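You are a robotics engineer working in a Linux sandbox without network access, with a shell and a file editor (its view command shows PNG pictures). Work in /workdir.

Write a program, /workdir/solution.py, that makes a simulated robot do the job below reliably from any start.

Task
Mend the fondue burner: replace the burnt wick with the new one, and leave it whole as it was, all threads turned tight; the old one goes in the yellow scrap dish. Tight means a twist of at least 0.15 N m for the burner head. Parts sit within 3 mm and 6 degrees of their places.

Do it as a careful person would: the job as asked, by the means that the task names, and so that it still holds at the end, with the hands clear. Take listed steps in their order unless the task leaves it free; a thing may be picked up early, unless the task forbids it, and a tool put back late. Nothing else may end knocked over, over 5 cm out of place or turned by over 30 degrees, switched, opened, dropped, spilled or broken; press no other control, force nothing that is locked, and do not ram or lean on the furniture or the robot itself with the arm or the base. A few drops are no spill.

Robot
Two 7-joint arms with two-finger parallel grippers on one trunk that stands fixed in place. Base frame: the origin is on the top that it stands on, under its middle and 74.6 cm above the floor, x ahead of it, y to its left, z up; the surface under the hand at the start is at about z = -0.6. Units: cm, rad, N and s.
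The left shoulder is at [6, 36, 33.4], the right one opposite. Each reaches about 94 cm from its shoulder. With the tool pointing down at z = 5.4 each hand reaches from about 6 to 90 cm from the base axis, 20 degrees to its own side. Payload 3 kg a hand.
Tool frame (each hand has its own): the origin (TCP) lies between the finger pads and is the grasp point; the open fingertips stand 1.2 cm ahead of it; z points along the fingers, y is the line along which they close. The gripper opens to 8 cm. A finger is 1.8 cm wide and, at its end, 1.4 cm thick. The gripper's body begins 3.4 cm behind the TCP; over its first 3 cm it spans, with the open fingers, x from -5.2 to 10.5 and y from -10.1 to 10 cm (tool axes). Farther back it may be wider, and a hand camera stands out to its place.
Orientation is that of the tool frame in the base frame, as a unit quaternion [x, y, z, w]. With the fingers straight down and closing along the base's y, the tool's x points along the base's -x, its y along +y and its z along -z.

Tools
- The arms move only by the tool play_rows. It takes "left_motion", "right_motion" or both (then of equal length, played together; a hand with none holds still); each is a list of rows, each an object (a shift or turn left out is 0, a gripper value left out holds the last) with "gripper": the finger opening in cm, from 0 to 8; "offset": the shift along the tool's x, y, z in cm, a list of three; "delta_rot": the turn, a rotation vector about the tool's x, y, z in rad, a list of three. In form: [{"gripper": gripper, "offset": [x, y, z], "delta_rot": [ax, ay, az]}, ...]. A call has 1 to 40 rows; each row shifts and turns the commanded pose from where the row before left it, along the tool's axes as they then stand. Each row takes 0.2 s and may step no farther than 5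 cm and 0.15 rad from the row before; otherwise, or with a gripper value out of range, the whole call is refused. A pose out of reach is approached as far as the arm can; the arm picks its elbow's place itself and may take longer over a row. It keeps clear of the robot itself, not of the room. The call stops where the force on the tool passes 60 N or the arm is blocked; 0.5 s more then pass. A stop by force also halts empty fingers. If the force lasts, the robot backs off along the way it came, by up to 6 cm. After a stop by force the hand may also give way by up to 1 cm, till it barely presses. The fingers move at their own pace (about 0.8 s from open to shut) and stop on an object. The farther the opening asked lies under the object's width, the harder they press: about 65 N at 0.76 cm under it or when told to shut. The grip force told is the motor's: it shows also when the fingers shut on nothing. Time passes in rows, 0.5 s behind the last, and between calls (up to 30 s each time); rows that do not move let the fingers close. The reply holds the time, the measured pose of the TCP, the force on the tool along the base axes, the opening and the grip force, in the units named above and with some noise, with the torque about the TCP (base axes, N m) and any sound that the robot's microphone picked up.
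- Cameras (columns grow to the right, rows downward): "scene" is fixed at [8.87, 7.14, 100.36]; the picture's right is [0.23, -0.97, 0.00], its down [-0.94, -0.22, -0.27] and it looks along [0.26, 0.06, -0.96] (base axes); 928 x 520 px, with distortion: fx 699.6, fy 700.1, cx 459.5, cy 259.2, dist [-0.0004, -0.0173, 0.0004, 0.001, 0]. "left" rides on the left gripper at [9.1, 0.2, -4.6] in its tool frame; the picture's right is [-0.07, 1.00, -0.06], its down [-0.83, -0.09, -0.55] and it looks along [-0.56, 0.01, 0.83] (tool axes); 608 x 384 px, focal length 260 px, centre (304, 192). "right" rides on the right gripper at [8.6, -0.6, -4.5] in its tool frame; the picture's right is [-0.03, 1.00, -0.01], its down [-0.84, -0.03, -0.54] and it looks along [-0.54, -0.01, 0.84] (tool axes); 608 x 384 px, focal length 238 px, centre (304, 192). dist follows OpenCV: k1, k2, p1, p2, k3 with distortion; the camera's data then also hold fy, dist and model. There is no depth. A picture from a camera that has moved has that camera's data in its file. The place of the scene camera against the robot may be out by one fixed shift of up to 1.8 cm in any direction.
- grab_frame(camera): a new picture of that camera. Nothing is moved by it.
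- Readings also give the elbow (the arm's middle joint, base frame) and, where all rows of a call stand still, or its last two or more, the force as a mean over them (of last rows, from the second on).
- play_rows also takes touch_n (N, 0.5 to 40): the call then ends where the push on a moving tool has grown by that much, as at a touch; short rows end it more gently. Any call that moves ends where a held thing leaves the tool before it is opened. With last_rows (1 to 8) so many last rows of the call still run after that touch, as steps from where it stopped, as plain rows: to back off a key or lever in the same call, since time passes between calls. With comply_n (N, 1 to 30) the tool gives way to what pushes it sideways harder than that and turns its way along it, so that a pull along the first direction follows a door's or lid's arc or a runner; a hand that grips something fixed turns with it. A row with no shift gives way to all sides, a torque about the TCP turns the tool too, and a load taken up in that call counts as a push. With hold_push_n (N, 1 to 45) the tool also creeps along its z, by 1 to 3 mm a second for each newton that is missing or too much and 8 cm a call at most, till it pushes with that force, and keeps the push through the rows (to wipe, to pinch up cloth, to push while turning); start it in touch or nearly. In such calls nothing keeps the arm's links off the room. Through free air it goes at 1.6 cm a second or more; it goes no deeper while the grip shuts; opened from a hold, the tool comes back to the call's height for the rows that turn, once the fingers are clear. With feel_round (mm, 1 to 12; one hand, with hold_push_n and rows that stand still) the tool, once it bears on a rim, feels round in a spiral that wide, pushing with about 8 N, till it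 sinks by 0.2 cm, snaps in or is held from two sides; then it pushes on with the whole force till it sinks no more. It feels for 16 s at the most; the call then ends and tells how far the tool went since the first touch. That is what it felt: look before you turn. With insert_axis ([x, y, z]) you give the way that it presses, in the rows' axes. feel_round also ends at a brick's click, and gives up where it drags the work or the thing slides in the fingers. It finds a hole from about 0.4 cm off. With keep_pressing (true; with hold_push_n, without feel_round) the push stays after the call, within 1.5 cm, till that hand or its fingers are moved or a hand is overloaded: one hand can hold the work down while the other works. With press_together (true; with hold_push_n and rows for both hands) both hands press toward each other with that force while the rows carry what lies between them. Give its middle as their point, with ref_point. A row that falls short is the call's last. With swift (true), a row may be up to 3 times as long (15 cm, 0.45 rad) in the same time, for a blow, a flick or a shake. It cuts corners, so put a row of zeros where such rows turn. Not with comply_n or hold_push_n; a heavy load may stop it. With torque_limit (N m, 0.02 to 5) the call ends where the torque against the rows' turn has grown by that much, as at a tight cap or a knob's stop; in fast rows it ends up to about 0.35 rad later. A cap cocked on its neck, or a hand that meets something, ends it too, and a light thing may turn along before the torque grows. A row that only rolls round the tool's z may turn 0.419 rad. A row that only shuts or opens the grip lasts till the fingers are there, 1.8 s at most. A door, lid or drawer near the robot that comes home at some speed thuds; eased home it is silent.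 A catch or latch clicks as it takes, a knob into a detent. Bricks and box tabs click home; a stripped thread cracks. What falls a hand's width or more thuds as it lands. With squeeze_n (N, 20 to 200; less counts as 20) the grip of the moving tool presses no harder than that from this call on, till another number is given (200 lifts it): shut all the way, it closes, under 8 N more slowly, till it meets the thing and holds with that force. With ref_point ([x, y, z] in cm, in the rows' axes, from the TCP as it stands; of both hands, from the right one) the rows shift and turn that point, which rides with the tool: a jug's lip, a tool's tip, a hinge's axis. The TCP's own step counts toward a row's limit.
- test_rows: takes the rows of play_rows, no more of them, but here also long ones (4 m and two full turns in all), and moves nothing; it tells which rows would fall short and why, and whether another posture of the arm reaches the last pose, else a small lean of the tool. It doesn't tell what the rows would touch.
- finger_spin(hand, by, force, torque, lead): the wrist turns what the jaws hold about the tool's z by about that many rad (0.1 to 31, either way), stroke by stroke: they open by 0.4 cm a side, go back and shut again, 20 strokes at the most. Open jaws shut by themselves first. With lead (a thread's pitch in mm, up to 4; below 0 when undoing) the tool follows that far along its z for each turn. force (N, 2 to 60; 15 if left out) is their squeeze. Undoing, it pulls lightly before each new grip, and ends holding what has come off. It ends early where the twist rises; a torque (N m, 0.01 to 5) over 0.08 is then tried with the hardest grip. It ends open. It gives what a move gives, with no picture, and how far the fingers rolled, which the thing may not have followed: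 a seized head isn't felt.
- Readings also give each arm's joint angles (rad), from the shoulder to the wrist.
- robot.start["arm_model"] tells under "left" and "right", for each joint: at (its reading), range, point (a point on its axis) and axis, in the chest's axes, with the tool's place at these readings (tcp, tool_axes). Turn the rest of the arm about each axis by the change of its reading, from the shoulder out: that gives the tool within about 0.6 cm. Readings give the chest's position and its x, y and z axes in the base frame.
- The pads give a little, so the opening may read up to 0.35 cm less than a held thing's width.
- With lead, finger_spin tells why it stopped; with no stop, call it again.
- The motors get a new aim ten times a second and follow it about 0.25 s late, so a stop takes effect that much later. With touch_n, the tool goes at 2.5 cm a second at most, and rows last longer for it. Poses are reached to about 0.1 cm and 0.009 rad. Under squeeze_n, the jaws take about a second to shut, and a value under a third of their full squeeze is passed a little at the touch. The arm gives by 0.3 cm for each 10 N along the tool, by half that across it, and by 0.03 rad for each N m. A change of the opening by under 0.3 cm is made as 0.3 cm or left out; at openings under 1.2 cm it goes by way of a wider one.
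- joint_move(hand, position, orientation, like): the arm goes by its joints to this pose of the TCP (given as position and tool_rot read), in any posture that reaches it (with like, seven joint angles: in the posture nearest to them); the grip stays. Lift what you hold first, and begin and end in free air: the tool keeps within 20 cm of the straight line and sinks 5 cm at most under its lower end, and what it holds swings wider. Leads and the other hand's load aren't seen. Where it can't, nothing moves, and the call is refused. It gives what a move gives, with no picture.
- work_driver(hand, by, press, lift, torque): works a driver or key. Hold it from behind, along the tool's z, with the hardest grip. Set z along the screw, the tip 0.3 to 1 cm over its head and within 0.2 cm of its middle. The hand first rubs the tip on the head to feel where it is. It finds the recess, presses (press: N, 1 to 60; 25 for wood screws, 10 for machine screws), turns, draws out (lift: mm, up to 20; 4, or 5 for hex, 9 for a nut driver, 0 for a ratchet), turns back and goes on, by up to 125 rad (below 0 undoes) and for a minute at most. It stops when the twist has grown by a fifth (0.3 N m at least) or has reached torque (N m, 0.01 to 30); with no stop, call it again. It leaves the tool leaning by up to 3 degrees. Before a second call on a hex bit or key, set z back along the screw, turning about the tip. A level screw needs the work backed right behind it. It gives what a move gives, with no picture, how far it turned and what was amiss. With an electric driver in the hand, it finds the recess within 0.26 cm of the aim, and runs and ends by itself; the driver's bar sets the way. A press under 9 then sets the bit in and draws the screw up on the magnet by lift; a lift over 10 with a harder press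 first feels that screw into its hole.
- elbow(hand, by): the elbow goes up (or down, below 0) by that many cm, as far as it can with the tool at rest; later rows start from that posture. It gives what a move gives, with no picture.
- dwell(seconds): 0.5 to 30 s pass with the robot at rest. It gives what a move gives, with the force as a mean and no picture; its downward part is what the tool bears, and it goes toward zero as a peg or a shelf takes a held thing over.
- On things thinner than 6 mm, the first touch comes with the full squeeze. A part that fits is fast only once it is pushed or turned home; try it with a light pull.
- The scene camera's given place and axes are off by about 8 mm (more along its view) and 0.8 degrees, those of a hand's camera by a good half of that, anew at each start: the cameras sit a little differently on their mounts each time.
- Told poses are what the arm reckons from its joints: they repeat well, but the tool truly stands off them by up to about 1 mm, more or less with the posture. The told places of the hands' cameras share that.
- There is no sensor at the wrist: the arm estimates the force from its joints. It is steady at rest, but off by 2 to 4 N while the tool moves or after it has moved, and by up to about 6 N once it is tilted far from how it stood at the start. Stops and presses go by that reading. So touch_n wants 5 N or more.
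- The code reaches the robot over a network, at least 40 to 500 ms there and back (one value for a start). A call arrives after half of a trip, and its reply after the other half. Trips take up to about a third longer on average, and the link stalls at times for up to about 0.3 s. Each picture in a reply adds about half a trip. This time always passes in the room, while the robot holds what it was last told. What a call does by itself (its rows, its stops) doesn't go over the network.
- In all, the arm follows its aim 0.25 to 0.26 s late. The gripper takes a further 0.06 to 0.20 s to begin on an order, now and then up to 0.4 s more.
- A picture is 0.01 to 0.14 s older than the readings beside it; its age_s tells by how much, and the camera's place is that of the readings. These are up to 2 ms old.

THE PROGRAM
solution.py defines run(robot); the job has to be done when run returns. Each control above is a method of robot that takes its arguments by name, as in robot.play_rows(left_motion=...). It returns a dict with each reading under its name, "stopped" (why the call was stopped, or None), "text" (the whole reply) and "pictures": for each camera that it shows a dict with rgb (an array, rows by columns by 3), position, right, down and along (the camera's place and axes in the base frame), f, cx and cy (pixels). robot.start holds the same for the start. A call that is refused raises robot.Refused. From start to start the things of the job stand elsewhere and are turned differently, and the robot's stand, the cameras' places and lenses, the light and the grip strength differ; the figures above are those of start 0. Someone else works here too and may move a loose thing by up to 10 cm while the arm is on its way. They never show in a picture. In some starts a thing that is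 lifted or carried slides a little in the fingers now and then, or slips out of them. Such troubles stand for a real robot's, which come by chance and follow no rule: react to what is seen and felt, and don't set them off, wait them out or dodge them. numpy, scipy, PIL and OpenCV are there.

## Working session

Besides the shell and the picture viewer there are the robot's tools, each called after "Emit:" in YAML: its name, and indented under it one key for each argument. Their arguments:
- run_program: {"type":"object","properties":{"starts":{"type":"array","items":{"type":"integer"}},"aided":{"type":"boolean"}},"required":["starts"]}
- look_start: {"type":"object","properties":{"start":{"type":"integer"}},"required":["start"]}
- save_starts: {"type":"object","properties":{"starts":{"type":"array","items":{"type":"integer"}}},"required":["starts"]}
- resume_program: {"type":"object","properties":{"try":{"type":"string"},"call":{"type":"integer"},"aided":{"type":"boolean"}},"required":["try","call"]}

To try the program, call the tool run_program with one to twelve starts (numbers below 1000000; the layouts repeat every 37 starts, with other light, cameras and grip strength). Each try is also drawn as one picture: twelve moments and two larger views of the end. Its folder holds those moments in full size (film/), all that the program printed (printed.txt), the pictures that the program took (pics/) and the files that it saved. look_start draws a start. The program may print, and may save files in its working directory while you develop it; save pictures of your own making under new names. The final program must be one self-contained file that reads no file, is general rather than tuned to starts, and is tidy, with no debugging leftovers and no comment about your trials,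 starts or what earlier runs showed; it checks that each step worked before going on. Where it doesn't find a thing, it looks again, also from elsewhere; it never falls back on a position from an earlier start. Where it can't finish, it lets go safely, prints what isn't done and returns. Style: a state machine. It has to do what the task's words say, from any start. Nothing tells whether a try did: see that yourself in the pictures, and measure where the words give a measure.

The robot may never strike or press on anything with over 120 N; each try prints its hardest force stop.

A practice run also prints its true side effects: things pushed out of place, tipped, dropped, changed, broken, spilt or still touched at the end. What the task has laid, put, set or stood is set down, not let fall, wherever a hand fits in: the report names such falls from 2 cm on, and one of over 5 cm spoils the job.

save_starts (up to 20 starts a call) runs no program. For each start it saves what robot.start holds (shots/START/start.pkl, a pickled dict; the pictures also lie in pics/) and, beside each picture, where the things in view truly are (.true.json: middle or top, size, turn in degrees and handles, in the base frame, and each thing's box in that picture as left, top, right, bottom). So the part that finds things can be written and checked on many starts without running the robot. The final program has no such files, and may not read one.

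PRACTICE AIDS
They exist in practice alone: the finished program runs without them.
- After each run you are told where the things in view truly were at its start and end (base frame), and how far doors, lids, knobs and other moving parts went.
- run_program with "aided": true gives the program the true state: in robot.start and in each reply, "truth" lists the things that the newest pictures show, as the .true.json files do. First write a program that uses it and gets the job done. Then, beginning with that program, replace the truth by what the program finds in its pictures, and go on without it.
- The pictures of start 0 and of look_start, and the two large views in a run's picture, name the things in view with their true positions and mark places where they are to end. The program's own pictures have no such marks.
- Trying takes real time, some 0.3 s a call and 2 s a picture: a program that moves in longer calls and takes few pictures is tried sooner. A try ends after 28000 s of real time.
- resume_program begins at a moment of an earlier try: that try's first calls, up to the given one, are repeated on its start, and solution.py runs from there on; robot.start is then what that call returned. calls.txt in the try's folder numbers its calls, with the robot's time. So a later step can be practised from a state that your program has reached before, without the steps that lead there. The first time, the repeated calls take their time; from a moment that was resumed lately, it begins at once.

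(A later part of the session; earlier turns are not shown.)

View /workdir/pics/grid0.png

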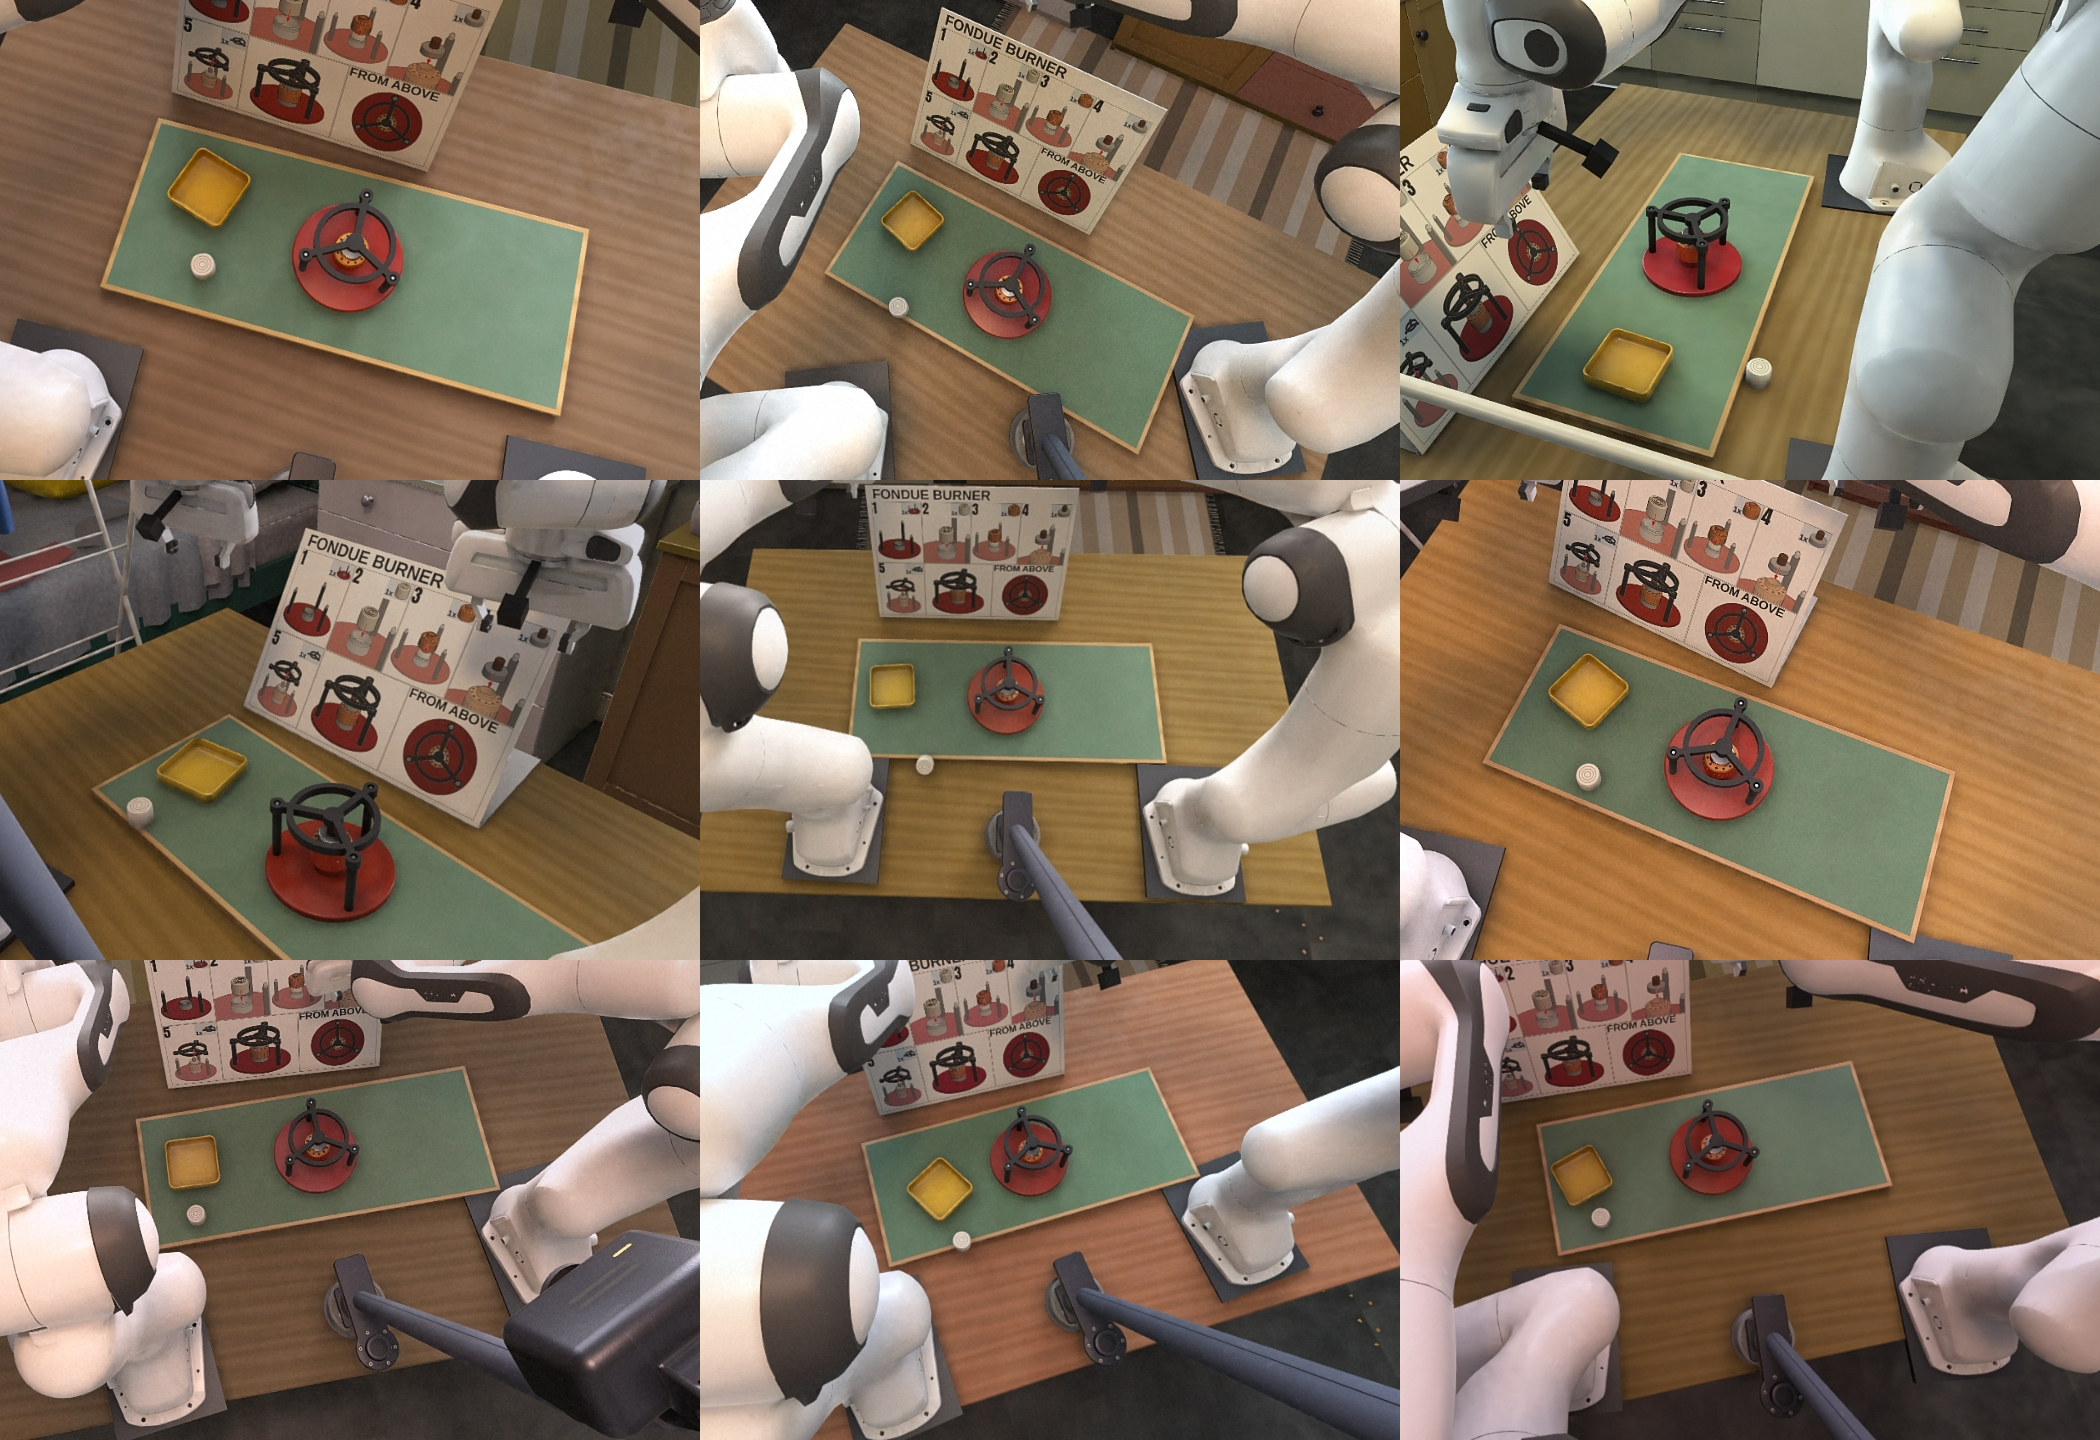

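View /workdir/pics/grid1.png

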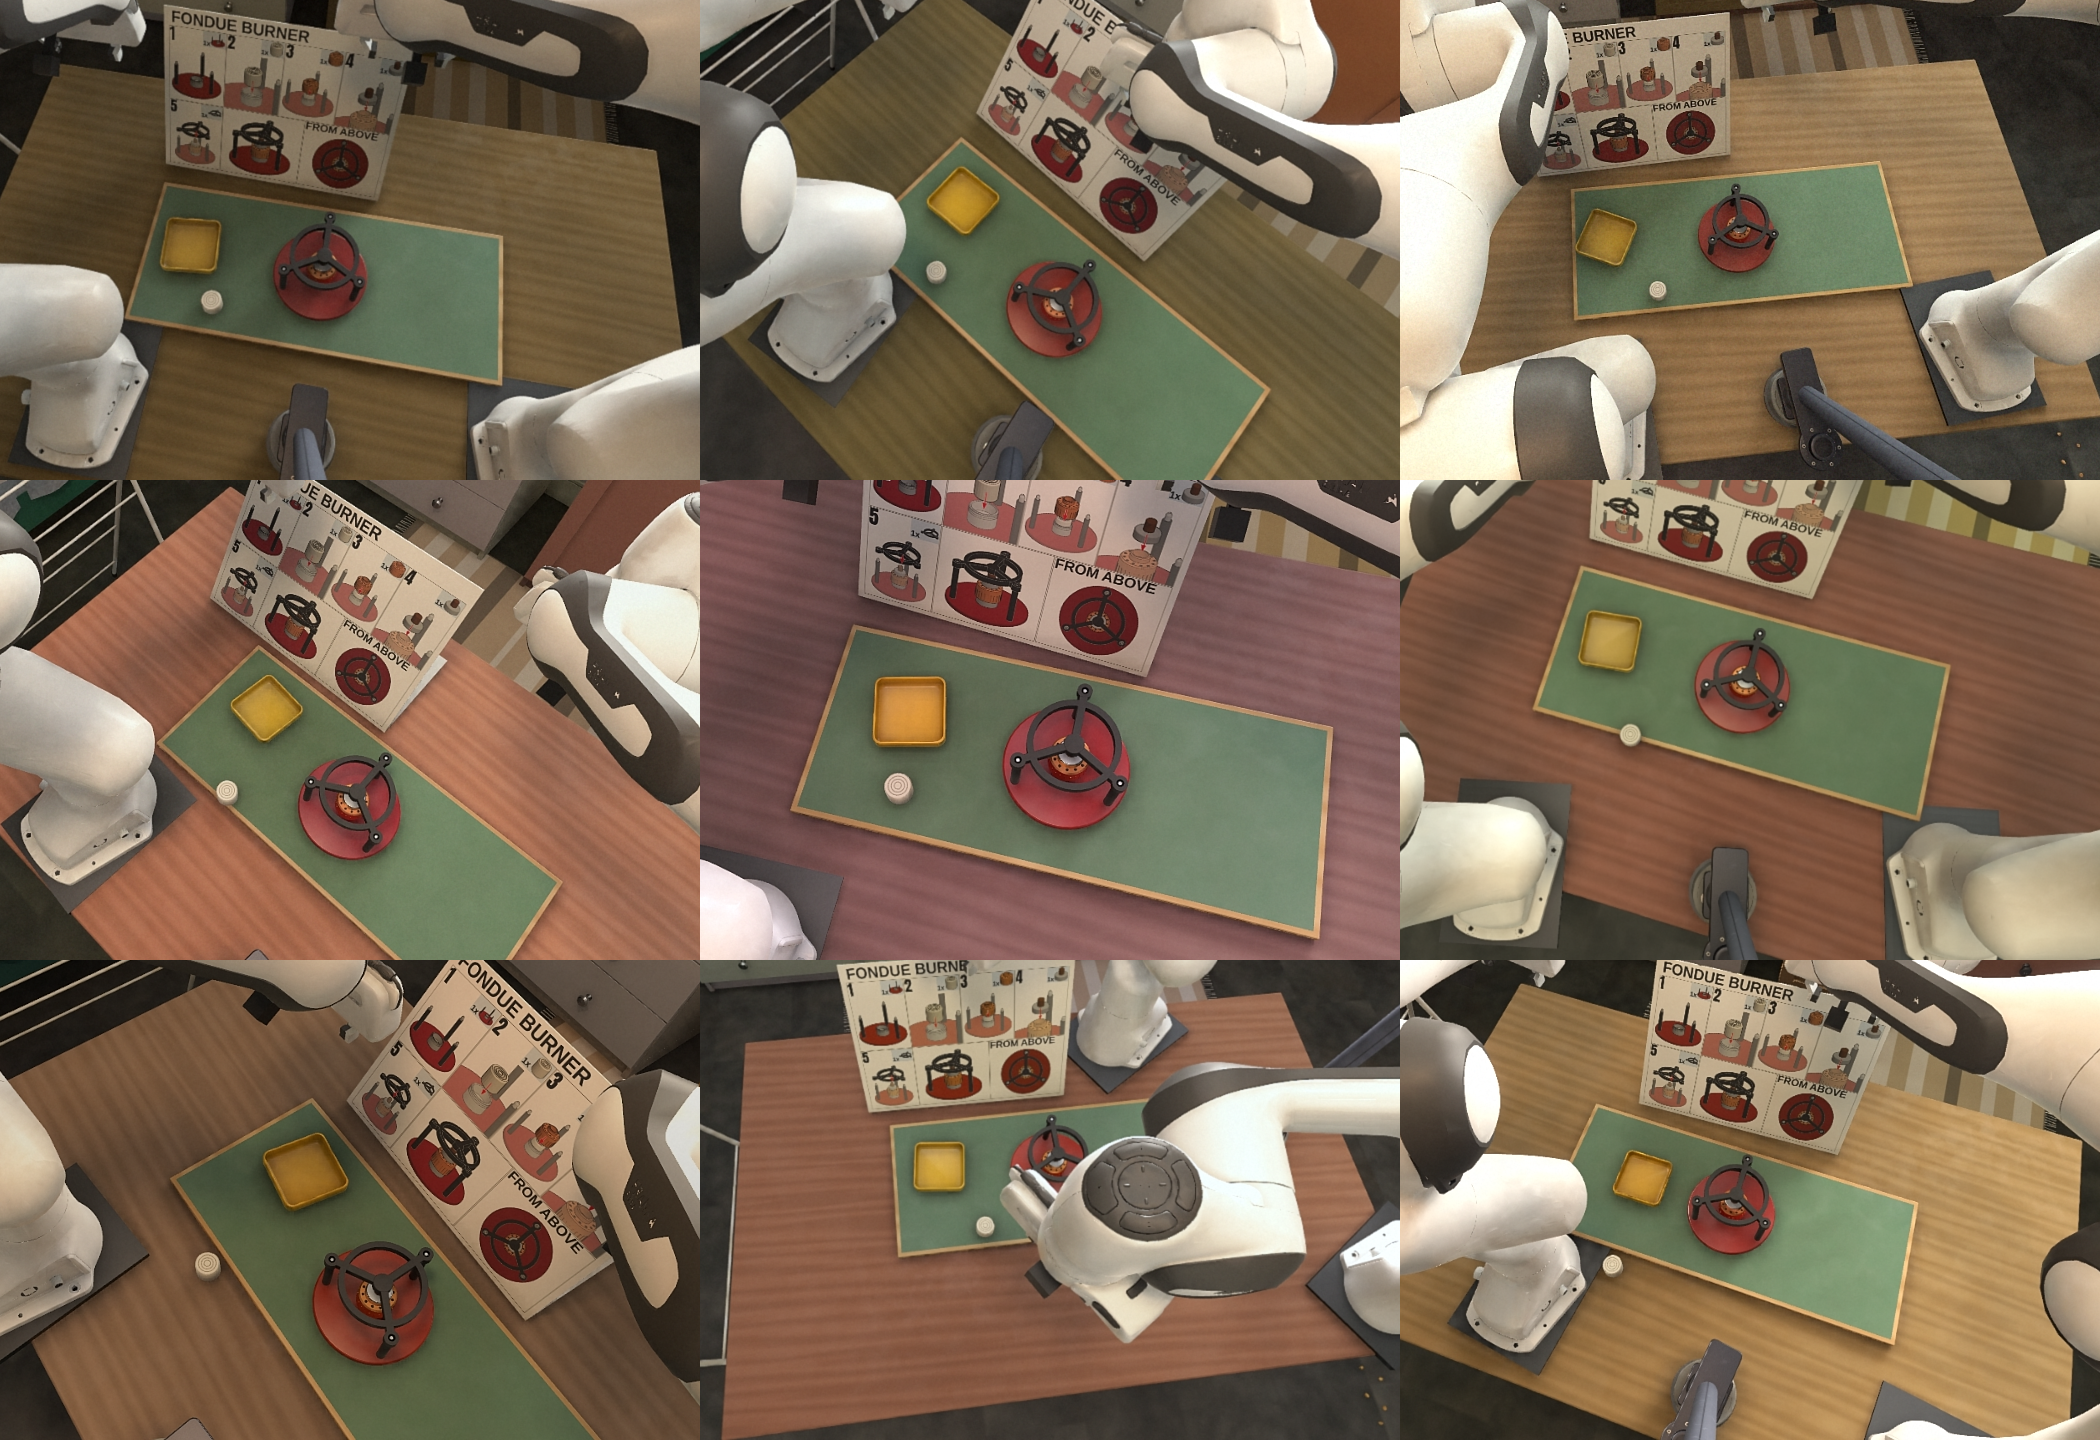

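Emit:
save_starts:
  starts: [20,21,22,23,24,25,26,27,28,29,30,31,32,33,34,35,36,37,41,53]

```text
shots/20: start.pkl, pics/000_scene.true.json, pics/000_right.true.json, pics/000_left.true.json
shots/21: start.pkl, pics/000_scene.true.json, pics/000_right.true.json, pics/000_left.true.json
shots/22: start.pkl, pics/000_scene.true.json, pics/000_right.true.json, pics/000_left.true.json
shots/23: start.pkl, pics/000_scene.true.json, pics/000_right.true.json, pics/000_left.true.json
shots/24: start.pkl, pics/000_scene.true.json, pics/000_right.true.json, pics/000_left.true.json
shots/25: start.pkl, pics/000_scene.true.json, pics/000_right.true.json, pics/000_left.true.json
shots/26: start.pkl, pics/000_scene.true.json, pics/000_right.true.json, pics/000_left.true.json
shots/27: start.pkl, pics/000_scene.true.json, pics/000_right.true.json, pics/000_left.true.json
shots/28: start.pkl, pics/000_scene.true.json, pics/000_right.true.json, pics/000_left.true.json
shots/29: start.pkl, pics/000_scene.true.json, pics/000_right.true.json, pics/000_left.true.json
shots/30: start.pkl, pics/000_scene.true.json, pics/000_right.true.json, pics/000_left.true.json
shots/31: start.pkl, pics/000_scene.true.json, pics/000_right.true.json, pics/000_left.true.json
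shots/32: start.pkl, pics/000_scene.true.json, pics/000_right.true.json, pics/000_left.true.json
shots/33: start.pkl, pics/000_scene.true.json, pics/000_right.true.json, pics/000_left.true.json
shots/34: start.pkl, pics/000_scene.true.json, pics/000_right.true.json, pics/000_left.true.json
shots/35: start.pkl, pics/000_scene.true.json, pics/000_right.true.json, pics/000_left.true.json
shots/36: start.pkl, pics/000_scene.true.json, pics/000_right.true.json, pics/000_left.true.json
shots/37: start.pkl, pics/000_scene.true.json, pics/000_right.true.json, pics/000_left.true.json
shots/41: start.pkl, pics/000_scene.true.json, pics/000_right.true.json, pics/000_left.true.json
shots/53: start.pkl, pics/000_scene.true.json, pics/000_right.true.json, pics/000_left.true.json
```

```bash
cd /workdir; cat > show_true.py <<'E'
import json,sys,glob,os,pickle
import numpy as np
for s in sorted(int(x) for x in os.listdir('shots')):
    t=json.load(open(f'shots/{s}/pics/000_scene.true.json'))
    T={th['name']:th for th in t['things']}
    d=pickle.load(open(f'shots/{s}/start.pkl','rb'))
    g=lambda n,k='centre': T.get(n,{}).get(k)
    print(s,'head',g('burner head'),g('burner head','yaw'),g('pot support','size'),'wick',g('new wick'),g('new wick','tilt'),'dish',g('scrap dish'),'leaf',g('fondue burner leaflet'),'L',np.round(d['left_position']),'R',np.round(d['right_position']))
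E
python3 show_true.py
python3 - <<'E'
import pickle,numpy as np
from PIL import Image
ims=[pickle.load(open(f'/workdir/shots/{s}/start.pkl','rb'))['pictures']['scene']['rgb'] for s in list(range(18,37))+[53]]
g=np.vstack([np.hstack([i[::2,::2] for i in ims[r*4:r*4+4]]) for r in range(5)])
Image.fromarray(g).save(f'/workdir/pics/grid2.png')
E
```

```text
0 head [35.2, 0.4, 4.9] -93.0 [13.7, 13.3, 1.2] wick [28.9, 20.5, 2.0] 0 dish [40.8, 22.6, 1.6] leaf [63.1, 10.8, 12.7] L [58. 33. 34.] R [ 66. -19.  33.]
1 head [25.9, 2.6, 4.7] -125.0 [14.3, 13.9, 1.2] wick [25.1, 23.3, 1.6] 0 dish [42.1, 19.3, 1.2] leaf [56.0, -4.0, 12.3] L [44. 33. 34.] R [67. -9. 31.]
2 head [34.7, -2.8, 5.0] -96.0 [13.5, 13.1, 1.1] wick [20.9, 17.7, 1.0] 0 dish [38.0, 21.0, 1.8] leaf [65.6, 17.6, 12.9] L [48. 25. 30.] R [ 66. -18.  37.]
3 head [33.6, 0.8, 4.5] -103.0 [13.3, 12.9, 1.1] wick [27.7, 25.7, 1.7] 0 dish [39.4, 24.3, 1.3] leaf [63.8, 7.4, 12.4] L [56. 37. 25.] R [ 58. -11.  25.]
4 head [29.1, 1.8, 4.8] -89.0 [14.2, 13.7, 1.2] wick [13.3, 18.3, 1.2] 28 dish [30.2, 26.7, 1.4] leaf [58.3, 10.9, 12.4] L [56. 37. 33.] R [ 68. -12.  26.]
5 head [33.6, -1.8, 4.8] -101.0 [13.8, 13.4, 1.2] wick [27.8, 16.7, 1.9] 0 dish [41.2, 20.1, 1.5] leaf [63.6, 9.5, 12.6] L [51. 31. 35.] R [ 59. -14.  35.]
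6 head [29.4, -1.8, 4.8] -96.0 [13.4, 13.0, 1.1] wick [23.7, 22.8, 2.0] 0 dish [33.7, 21.0, 1.6] leaf [56.7, -0.5, 12.7] L [50. 36. 29.] R [ 47. -14.  27.]
7 head [29.6, -3.1, 4.9] -95.0 [13.7, 13.3, 1.2] wick [18.1, 15.9, 2.0] 0 dish [29.8, 16.4, 1.7] leaf [58.0, 1.0, 12.7] L [50. 23. 28.] R [ 50. -18.  28.]
8 head [34.7, 5.1, 5.0] -83.0 [13.9, 13.4, 1.2] wick [24.0, 27.4, 2.0] 0 dish [32.5, 30.5, 1.7] leaf [60.5, 28.5, 12.7] L [41. 44. 37.] R [51. -2. 36.]
9 head [28.2, 0.6, 5.4] -91.0 [14.1, 13.7, 1.2] wick [19.8, 18.4, 2.4] 0 dish [29.7, 24.3, 2.0] leaf [55.6, 12.3, 13.1] L [47. 41. 31.] R [48. -6. 37.]
10 head [23.1, 5.6, 5.4] -98.0 [13.5, 13.1, 1.1] wick [16.6, 25.3, 2.5] 0 dish [30.1, 29.1, 2.1] leaf [52.9, 15.6, 13.2] L [39. 53. 30.] R [48.  8. 27.]
11 head [32.4, 3.5, 4.7] -95.0 [13.3, 12.9, 1.1] wick [23.8, 21.2, 1.8] 0 dish [36.6, 29.5, 1.5] leaf [62.2, 20.8, 12.6] L [47. 39. 35.] R [58. -9. 34.]
12 head [32.7, 7.9, 5.5] -85.0 [13.9, 13.5, 1.2] wick [19.8, 23.0, 2.5] 0 dish [34.9, 29.5, 2.1] leaf [55.1, 34.6, 13.1] L [48. 49. 33.] R [58. -2. 29.]
13 head [35.3, 1.9, 5.3] -91.0 [13.8, 13.4, 1.2] wick [27.5, 22.0, 2.4] 0 dish [38.0, 23.3, 2.0] leaf [61.9, 13.6, 13.1] L [55. 33. 28.] R [55. -5. 35.]
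14 head [34.1, -2.0, 5.4] -103.0 [13.8, 13.4, 1.2] wick [24.4, 16.5, 2.5] 0 dish [40.7, 21.2, 2.0] leaf [65.2, 4.0, 13.1] L [56. 38. 28.] R [ 63. -17.  28.]
15 head [34.9, 0.7, 4.6] -96.0 [13.8, 13.4, 1.2] wick [21.0, 19.1, 0.5] 0 dish [41.0, 21.6, 1.3] leaf [62.0, 5.8, 12.3] L [46. 27. 30.] R [ 52. -14.  32.]
16 head [37.8, -20.7, 4.8] 148.0 [13.7, 13.3, 1.2] wick [55.7, -19.8, 1.9] 0 dish [54.9, -35.0, 1.5] leaf [35.8, -51.5, 12.5] L [58. -5. 35.] R [ 37. -52.  34.]
17 head [31.0, 9.1, 5.1] -82.0 [14.0, 13.6, 1.2] wick [11.7, 23.9, 1.0] 0 dish [29.2, 27.0, 1.7] leaf [57.9, 17.5, 12.8] L [42. 56. 32.] R [56.  6. 35.]
18 head [27.7, 3.4, 4.6] -122.0 [13.4, 13.0, 1.1] wick [31.8, 21.3, 1.8] 0 dish [42.7, 21.5, 1.4] leaf [57.1, 0.1, 12.5] L [50. 34. 26.] R [ 68. -11.  30.]
19 head [37.9, -20.7, 4.8] 149.0 [13.7, 13.3, 1.2] wick [56.1, -22.6, 1.8] 0 dish [58.8, -34.7, 1.5] leaf [33.8, -50.2, 12.5] L [57. -8. 35.] R [ 37. -52.  35.]
20 head [39.1, -17.3, 5.4] 150.0 [13.8, 13.4, 1.2] wick [61.2, -11.6, 1.2] 0 dish [58.4, -32.1, 2.0] leaf [35.6, -47.8, 13.1] L [54.  4. 34.] R [ 45. -52.  36.]
21 head [35.5, -3.8, 5.1] -99.0 [14.2, 13.7, 1.2] wick [31.8, 21.5, 2.1] 0 dish [42.2, 20.8, 1.7] leaf [64.9, 9.6, 12.8] L [53. 34. 36.] R [ 62. -13.  30.]
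22 head [33.7, 6.8, 5.5] -82.0 [14.1, 13.6, 1.2] wick [15.6, 19.5, 1.3] 0 dish None leaf [59.4, 23.7, 13.1] L [53. 44. 36.] R [63. -3. 37.]
23 head [34.9, 1.1, 4.6] -94.0 [13.3, 13.0, 1.1] wick [29.4, 19.6, 1.7] 0 dish [39.2, 22.6, 1.5] leaf [63.4, 12.9, 12.4] L [50. 36. 28.] R [ 61. -18.  26.]
24 head [32.7, 4.5, 5.3] -99.0 [14.3, 13.9, 1.2] wick [28.2, 27.3, 2.2] 0 dish [38.2, 28.5, 1.8] leaf [62.6, 12.1, 12.8] L [53. 40. 33.] R [56. -0. 32.]
25 head [34.9, 7.7, 4.8] -83.0 [14.3, 13.8, 1.2] wick [24.4, 24.2, 1.8] 0 dish [35.3, 29.7, 1.4] leaf [61.6, 23.3, 12.4] L [49. 46. 34.] R [58. -2. 31.]
26 head [36.5, -20.7, 4.5] 146.0 [13.5, 13.1, 1.1] wick [63.2, -23.4, 1.6] 0 dish [54.7, -32.7, 1.2] leaf [42.2, -57.4, 12.3] L [52. -4. 30.] R [ 38. -57.  36.]
27 head [32.8, -0.9, 4.8] -104.0 [13.7, 13.3, 1.2] wick [27.6, 23.2, 1.9] 0 dish [42.3, 19.8, 1.5] leaf [60.9, 1.7, 12.5] L [48. 24. 32.] R [ 62. -16.  31.]
28 head [34.8, 7.7, 5.0] -82.0 [14.0, 13.6, 1.2] wick [22.6, 26.9, 2.0] 0 dish [34.3, 30.7, 1.6] leaf [61.0, 22.7, 12.6] L [41. 38. 37.] R [67. -6. 32.]
29 head [31.7, 2.1, 5.1] -104.0 [14.2, 13.7, 1.2] wick [26.2, 19.7, 2.1] 0 dish [38.7, 25.9, 1.6] leaf [61.0, 7.1, 12.7] L [55. 39. 26.] R [48. -7. 36.]
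30 head [35.5, 5.6, 5.0] -84.0 [14.3, 13.8, 1.2] wick [18.0, 21.9, 0.8] 0 dish [35.2, 28.5, 1.5] leaf [62.7, 20.4, 12.6] L [46. 49. 30.] R [52. -7. 29.]
31 head [32.7, -1.4, 4.4] -104.0 [13.4, 13.0, 1.1] wick [22.2, 19.5, 0.4] 0 dish [40.7, 20.4, 1.2] leaf [61.4, 2.8, 12.3] L [50. 26. 30.] R [48. -8. 26.]
32 head [31.9, 2.4, 4.6] -101.0 [14.0, 13.5, 1.2] wick [23.8, 22.7, 1.7] 0 dish [39.7, 23.4, 1.3] leaf [61.6, 11.6, 12.4] L [53. 42. 31.] R [ 68. -15.  33.]
33 head [24.6, 4.6, 4.5] -103.0 [13.4, 13.0, 1.1] wick [12.5, 23.4, 0.5] 0 dish [31.2, 27.7, 1.3] leaf [53.1, 7.1, 12.4] L [46. 49. 36.] R [49. -1. 35.]
34 head [33.9, -1.3, 5.1] -96.0 [13.3, 12.9, 1.1] wick [24.1, 19.4, 2.3] 0 dish [39.5, 19.8, 1.9] leaf [61.7, 5.2, 13.0] L [51. 24. 29.] R [51. -9. 36.]
35 head [33.4, 0.2, 5.1] -104.0 [14.1, 13.7, 1.2] wick [28.6, 22.0, 2.1] 0 dish [40.8, 24.1, 1.7] leaf [64.2, 8.4, 12.8] L [54. 37. 32.] R [62. -7. 34.]
36 head [34.2, 6.1, 4.6] -85.0 [13.5, 13.1, 1.1] wick [20.2, 23.6, 1.7] 0 dish [33.0, 29.8, 1.4] leaf [60.2, 26.4, 12.4] L [44. 49. 36.] R [57.  1. 33.]
37 head [35.2, 0.4, 4.9] -93.0 [13.7, 13.3, 1.2] wick [28.9, 20.5, 2.0] 0 dish [40.8, 22.6, 1.6] leaf [63.1, 10.8, 12.7] L [56. 38. 28.] R [ 55. -14.  27.]
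41 head [29.1, 1.8, 4.8] -89.0 [14.2, 13.7, 1.2] wick [12.8, 18.4, 1.1] 21 dish [30.2, 26.7, 1.4] leaf [58.3, 10.9, 12.4] L [51. 43. 27.] R [69. -3. 29.]
53 head [37.8, -20.7, 4.8] 148.0 [13.7, 13.3, 1.2] wick [55.8, -19.8, 1.9] 0 dish [54.9, -35.0, 1.5] leaf [35.8, -51.5, 12.5] L [58. -2. 36.] R [ 38. -49.  30.]
```

View /workdir/pics/grid2.png

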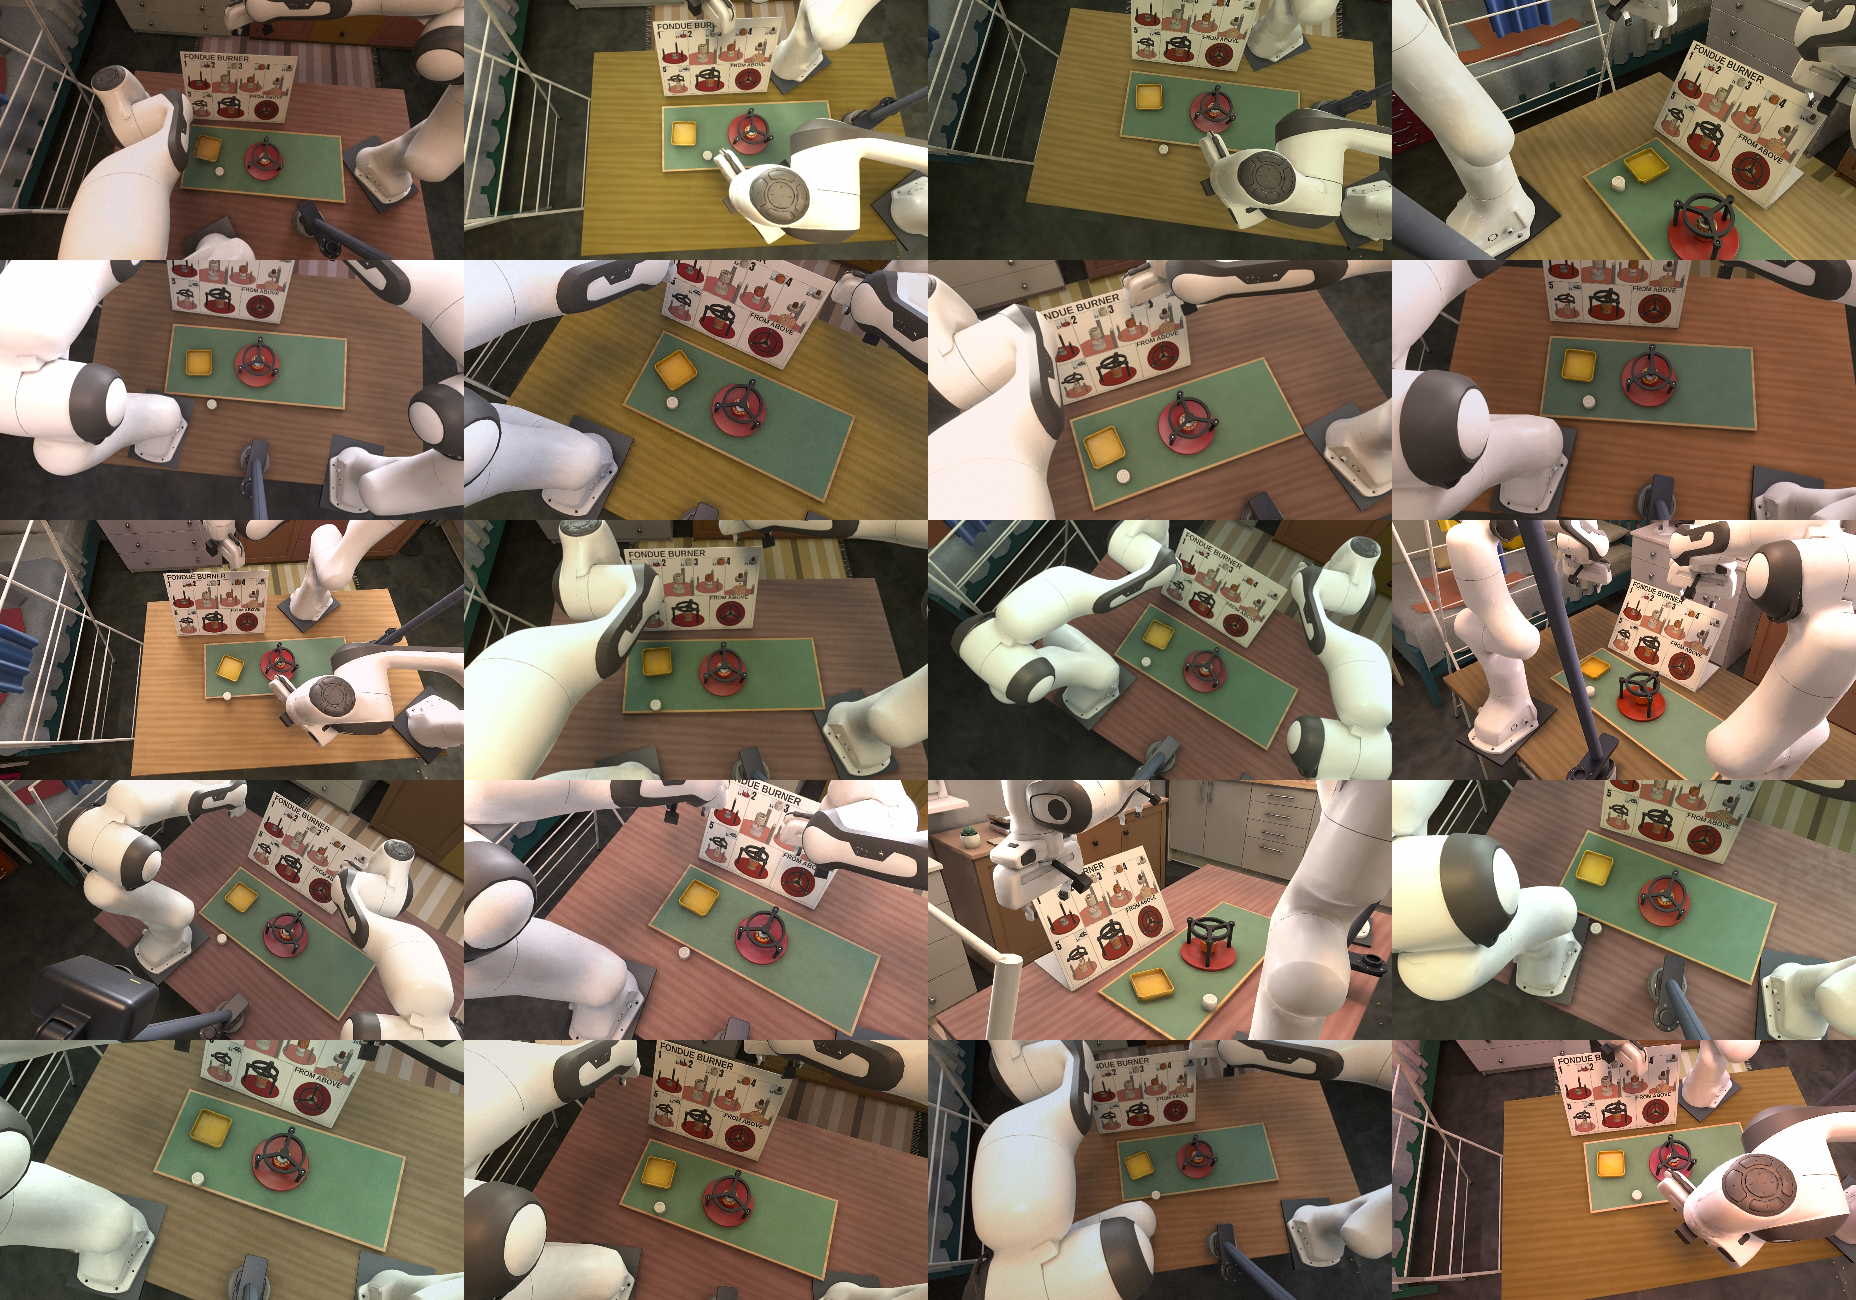

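```bash
mkdir -p /workdir/dev; cd /workdir; cat > dev/lib0.py <<'E'
import numpy as np, pickle, time
from scipy.spatial.transform import Rotation as Rot
DOWN=np.diag([-1.,1.,-1.])
def down(yaw,lean=0.0):
    return Rot.from_euler('z',yaw).as_matrix()@DOWN@Rot.from_euler('y',lean).as_matrix()
class Bot:
    def __init__(s,robot):
        s.r=robot; s.last=robot.start; s.log=[]; s.truth={}
        s.note('start',robot.start)
    def note(s,tag,rep,show=False):
        s.last=dict(s.last,**rep); s.log.append((tag,rep))
        t=rep.get('truth')
        if t:
            for th in (t['things'] if isinstance(t,dict) else t): s.truth[th['name']]=th
        if show: print('##',tag,'\n',rep['text'])
        return rep
    def brief(s,tag,h):
        r=s.last
        extra=[l for l in r['text'].split('\n') if not l.startswith(('left_','right_','chest','t:'))]
        print(tag,'t',r['t'],'p',r[h+'_position'],'q',r[h+'_tool_rot'],'F',r[h+'_ft_force'],'T',r[h+'_wrist_torque'],'w',r[h+'_width'],r[h+'_grip_force'],'j7',r[h+'_joint angles'][6],'stop',r['stopped'],extra)
    def pose(s,h):
        return np.array(s.last[h+'_position'],float),Rot.from_quat(s.last[h+'_tool_rot']).as_matrix()
    def rows(s,h,p,R=None,step=3.0,turn=0.12):
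        p0,R0=s.pose(h)
        if R is None: R=R0
        p=np.array(p,float)
        rv=Rot.from_matrix(R0.T@R).as_rotvec()
        n=max(1,int(np.ceil(max(np.linalg.norm(p-p0)/step,np.linalg.norm(rv)/turn))))
        out=[]
        for i in range(n):
            Ri=R0@Rot.from_rotvec(rv*i/n).as_matrix()
            out.append({'offset':(Ri.T@(p-p0)/n).tolist(),'delta_rot':(rv/n).tolist()})
        return out
    def play(s,h,rows,tag='play',**k):
        for i in range(0,len(rows),40):
            rep=s.note(tag,s.r.play_rows(**{h+'_motion':rows[i:i+40]},**k))
            s.brief(tag,h)
            if rep['stopped']: break
        return rep
    def move(s,h,p,R=None,step=3.0,turn=0.12,**k):
        return s.play(h,s.rows(h,p,R,step,turn),tag='move %s'%np.round(p,2),**k)
    def grip(s,h,w,**k):
        return s.play(h,[{'gripper':w},{}],tag='grip %.1f'%w,**k)
    def grab(s,c,tag=''):
        return s.note('grab '+c+' '+tag,s.r.grab_frame(camera=c))
    def view(s,h,target,yaw,dist,elev,tag=''):
        """camera at dist from target, looking elev rad from the vertical"""
        pic=s.r.start['pictures'].get(h) if 'pictures' in s.r.start else None
        c=np.array([9.0,0,-4.6]); a=np.array([-0.42,0,0.907])
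        R=down(yaw,np.arcsin(0.42)-elev)
        p=np.array(target)-dist*(R@a)-R@c
        s.move(h,p,R)
        return s.grab(h,tag)
    def save(s):
        pickle.dump(s.log,open('log.pkl','wb'))
E
cat > dev/e1.py <<'E'
def run(robot):
    b=Bot(robot)
    try:
        print(robot.start.get('truth'))
        print([x for x in dir(robot) if not x.startswith('_')])
        c=np.array(b.truth['burner head']['centre'])
        p,R=b.pose('left')
        rep=b.move('left',[p[0],p[1],36]); print(rep['text']); print(rep.keys(), rep['pictures'].keys())
        b.move('left',[c[0],c[1]+8,32],down(0,-0.5))
        rep=b.grab('left','leaflet'); print(rep['text']); print(rep.keys())
        b.view('left',c,0,32,0.0,'top far')
        b.view('left',c,0,20,0.0,'top')
        b.view('left',c,0,18,0.45,'obl')
        b.view('left',c,-1.0,18,0.45,'obl')
        b.view('left',c,-1.57,20,0.8,'obl')
        b.view('left',c,-1.0,22,0.2,'obl')
        w=np.array(b.truth['new wick']['centre'])
        b.view('left',w,-1.0,24,0.3,'wick')
        b.view('left',w,0,14,0.45,'wick')
        b.grab('scene')
        print(robot.test_rows(left_motion=[{'offset':[0,0,-10]},{'delta_rot':[0,0,3.0]},{'delta_rot':[0,0,3.0]}]))
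    finally:
        b.save()
E
cat dev/lib0.py dev/e1.py > solution.py
```

```text
(no output)
```

Emit:
run_program:
  starts: [0]
  aided: true

```text
start 0: the program ran to its end; ended at 27 s after 21 calls; force stops 0; side effects: none; picture: runs/003_start0/film.png
truly, at the start (base frame, cm): new wick middle [28.9, 20.5, 2.0], turned 20.0 degrees; snuffer middle [35.2, 0.4, 7.4], turned -93.0 degrees; pot support middle [36.3, 0.3, 9.6], turned -93.0 degrees; burner head middle [35.2, 0.4, 4.9], turned -93.0 degrees; yellow scrap dish top [40.8, 22.6, 1.0], turned -110.0 degrees; fondue burner leaflet middle [63.1, 10.8, 12.7], turned -96.0 degrees; scrap dish middle [40.8, 22.6, 1.6], turned 70.0 degrees
truly, at the end (base frame, cm): new wick middle [28.9, 20.5, 2.0], turned 20.0 degrees; snuffer middle [35.2, 0.4, 7.4], turned -93.0 degrees; pot support middle [36.3, 0.3, 9.6], turned -93.0 degrees; burner head middle [35.2, 0.4, 4.9], turned -93.0 degrees; yellow scrap dish top [40.8, 22.6, 1.0], turned -110.0 degrees; scrap dish middle [40.8, 22.6, 1.6], turned 70.0 degrees; burner stand middle [35.2, 0.4, 5.3], turned -93.0 degrees; green work board middle [35.2, 0.4, 0.0], turned -93.0 degrees; fondue burner leaflet middle [63.1, 10.8, 12.7], turned -96.0 degrees
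a turn about the tool's z of: [3.491, -2.094]"]
move [35.2   4.69 17.76] t 16.8 p [35.16, 4.76, 17.73] q [0.694, 0.696, -0.127, 0.132] F [-1.0, -0.7, -0.2] T [0.05, -0.27, 0.18] w 8.0 0.0 j7 -1.511 stop None ["left joints allow a turn about the tool's z of: [2.094, -3.665]"]
move [36.99 -2.39 19.89] t 19.4 p [37.01, -2.39, 19.95] q [0.474, 0.872, 0.059, -0.106] F [0.0, 1.2, 0.5] T [-0.27, -0.19, 0.11] w 8.0 0.0 j7 -0.012 stop None ["left joints allow a turn about the tool's z of: [4.189, -2.094]"]
move [29.56 19.48 19.16] t 22.2 p [29.62, 19.41, 18.96] q [0.481, 0.875, 0.028, -0.056] F [0.0, 1.0, -0.5] T [-0.18, -0.27, 0.11] w 8.0 0.1 j7 -0.489 stop None ["left joints allow a turn about the tool's z of: [4.014, -3.142]"]
move [31.89 20.5  10.15] t 25.2 p [31.83, 20.47, 10.13] q [-0.001, 1.0, 0.0, 0.009] F [-0.9, 0.6, 0.7] T [0.06, -0.19, 0.13] w 8.0 0.1 j7 0.365 stop None ["left joints allow a turn about the tool's z of: [4.189, -2.269]"]
{'stopped': None, 'text': 'left hand would fall short: row 3 (row 3: joint 2, 7 at its end (1 is at the shoulder); short by 0.1 cm and 0.873 rad; another posture of the arm reaches the last pose)', 'left hand would fall short': 'row 3 (row 3: joint 2, 7 at its end (1 is at the shoulder); short by 0.1 cm and 0.873 rad; another posture of the arm reaches the last pose)', 'truth': [{'name': 'new wick', 'centre': [28.9, 20.5, 2.0], 'size': [3.4, 3.4, 2.9], 'yaw': 20.0, 'tilt': 0, 'foot_top_z': [0.6, 3.4]}, {'name': 'snuffer', 'centre': [35.2, 0.4, 7.4], 'size': [3.4, 3.4, 2.7], 'yaw': -93.0, 'tilt': 0, 'foot_top_z': [6.0, 8.7]}, {'name': 'pot support', 'centre': [36.3, 0.3, 9.6], 'size': [13.7, 13.3, 1.2], 'yaw': -93.0, 'tilt': 0, 'foot_top_z': [9.1, 10.2]}, {'name': 'burner head', 'centre': [35.2, 0.4, 4.9], 'size': [5.0, 5.0, 3.7], 'yaw':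 -93.0, 'tilt': 0, 'foot_top_z': [3.1, 6.8]}, {'name': 'yellow scrap dish', 'top': [40.8, 22.6, 1.0], 'size': [8.4, 8.4], 'yaw': -110.0}, {'name': 'scrap dish', 'centre': [40.8, 22.6, 1.6], 'size': [9.5, 9.5, 2.1], 'yaw': 70.0, 'tilt': 0, 'foot_top_z': [0.6, 2.7]}, {'name': 'burner stand', 'centre': [35.2, 0.4, 5.3], 'size': [16.2, 16.2, 9.5], 'yaw': -93.0, 'tilt': 0, 'foot_top_z': [0.6, 10.1]}, {'name': 'green work board', 'centre': [35.2, 0.4, 0.0], 'size': [67.4, 27.9, 1.2], 'yaw': -93.0, 'tilt': 0, 'foot_top_z': [-0.6, 0.6]}, {'name': 'fondue burner leaflet', 'centre': [63.1, 10.8, 12.7], 'size': [42.0, 19.3, 26.5], 'yaw': -96.0, 'tilt': 0, 'foot_top_z': [-0.6, 25.9]}], 'pictures': {}}
```

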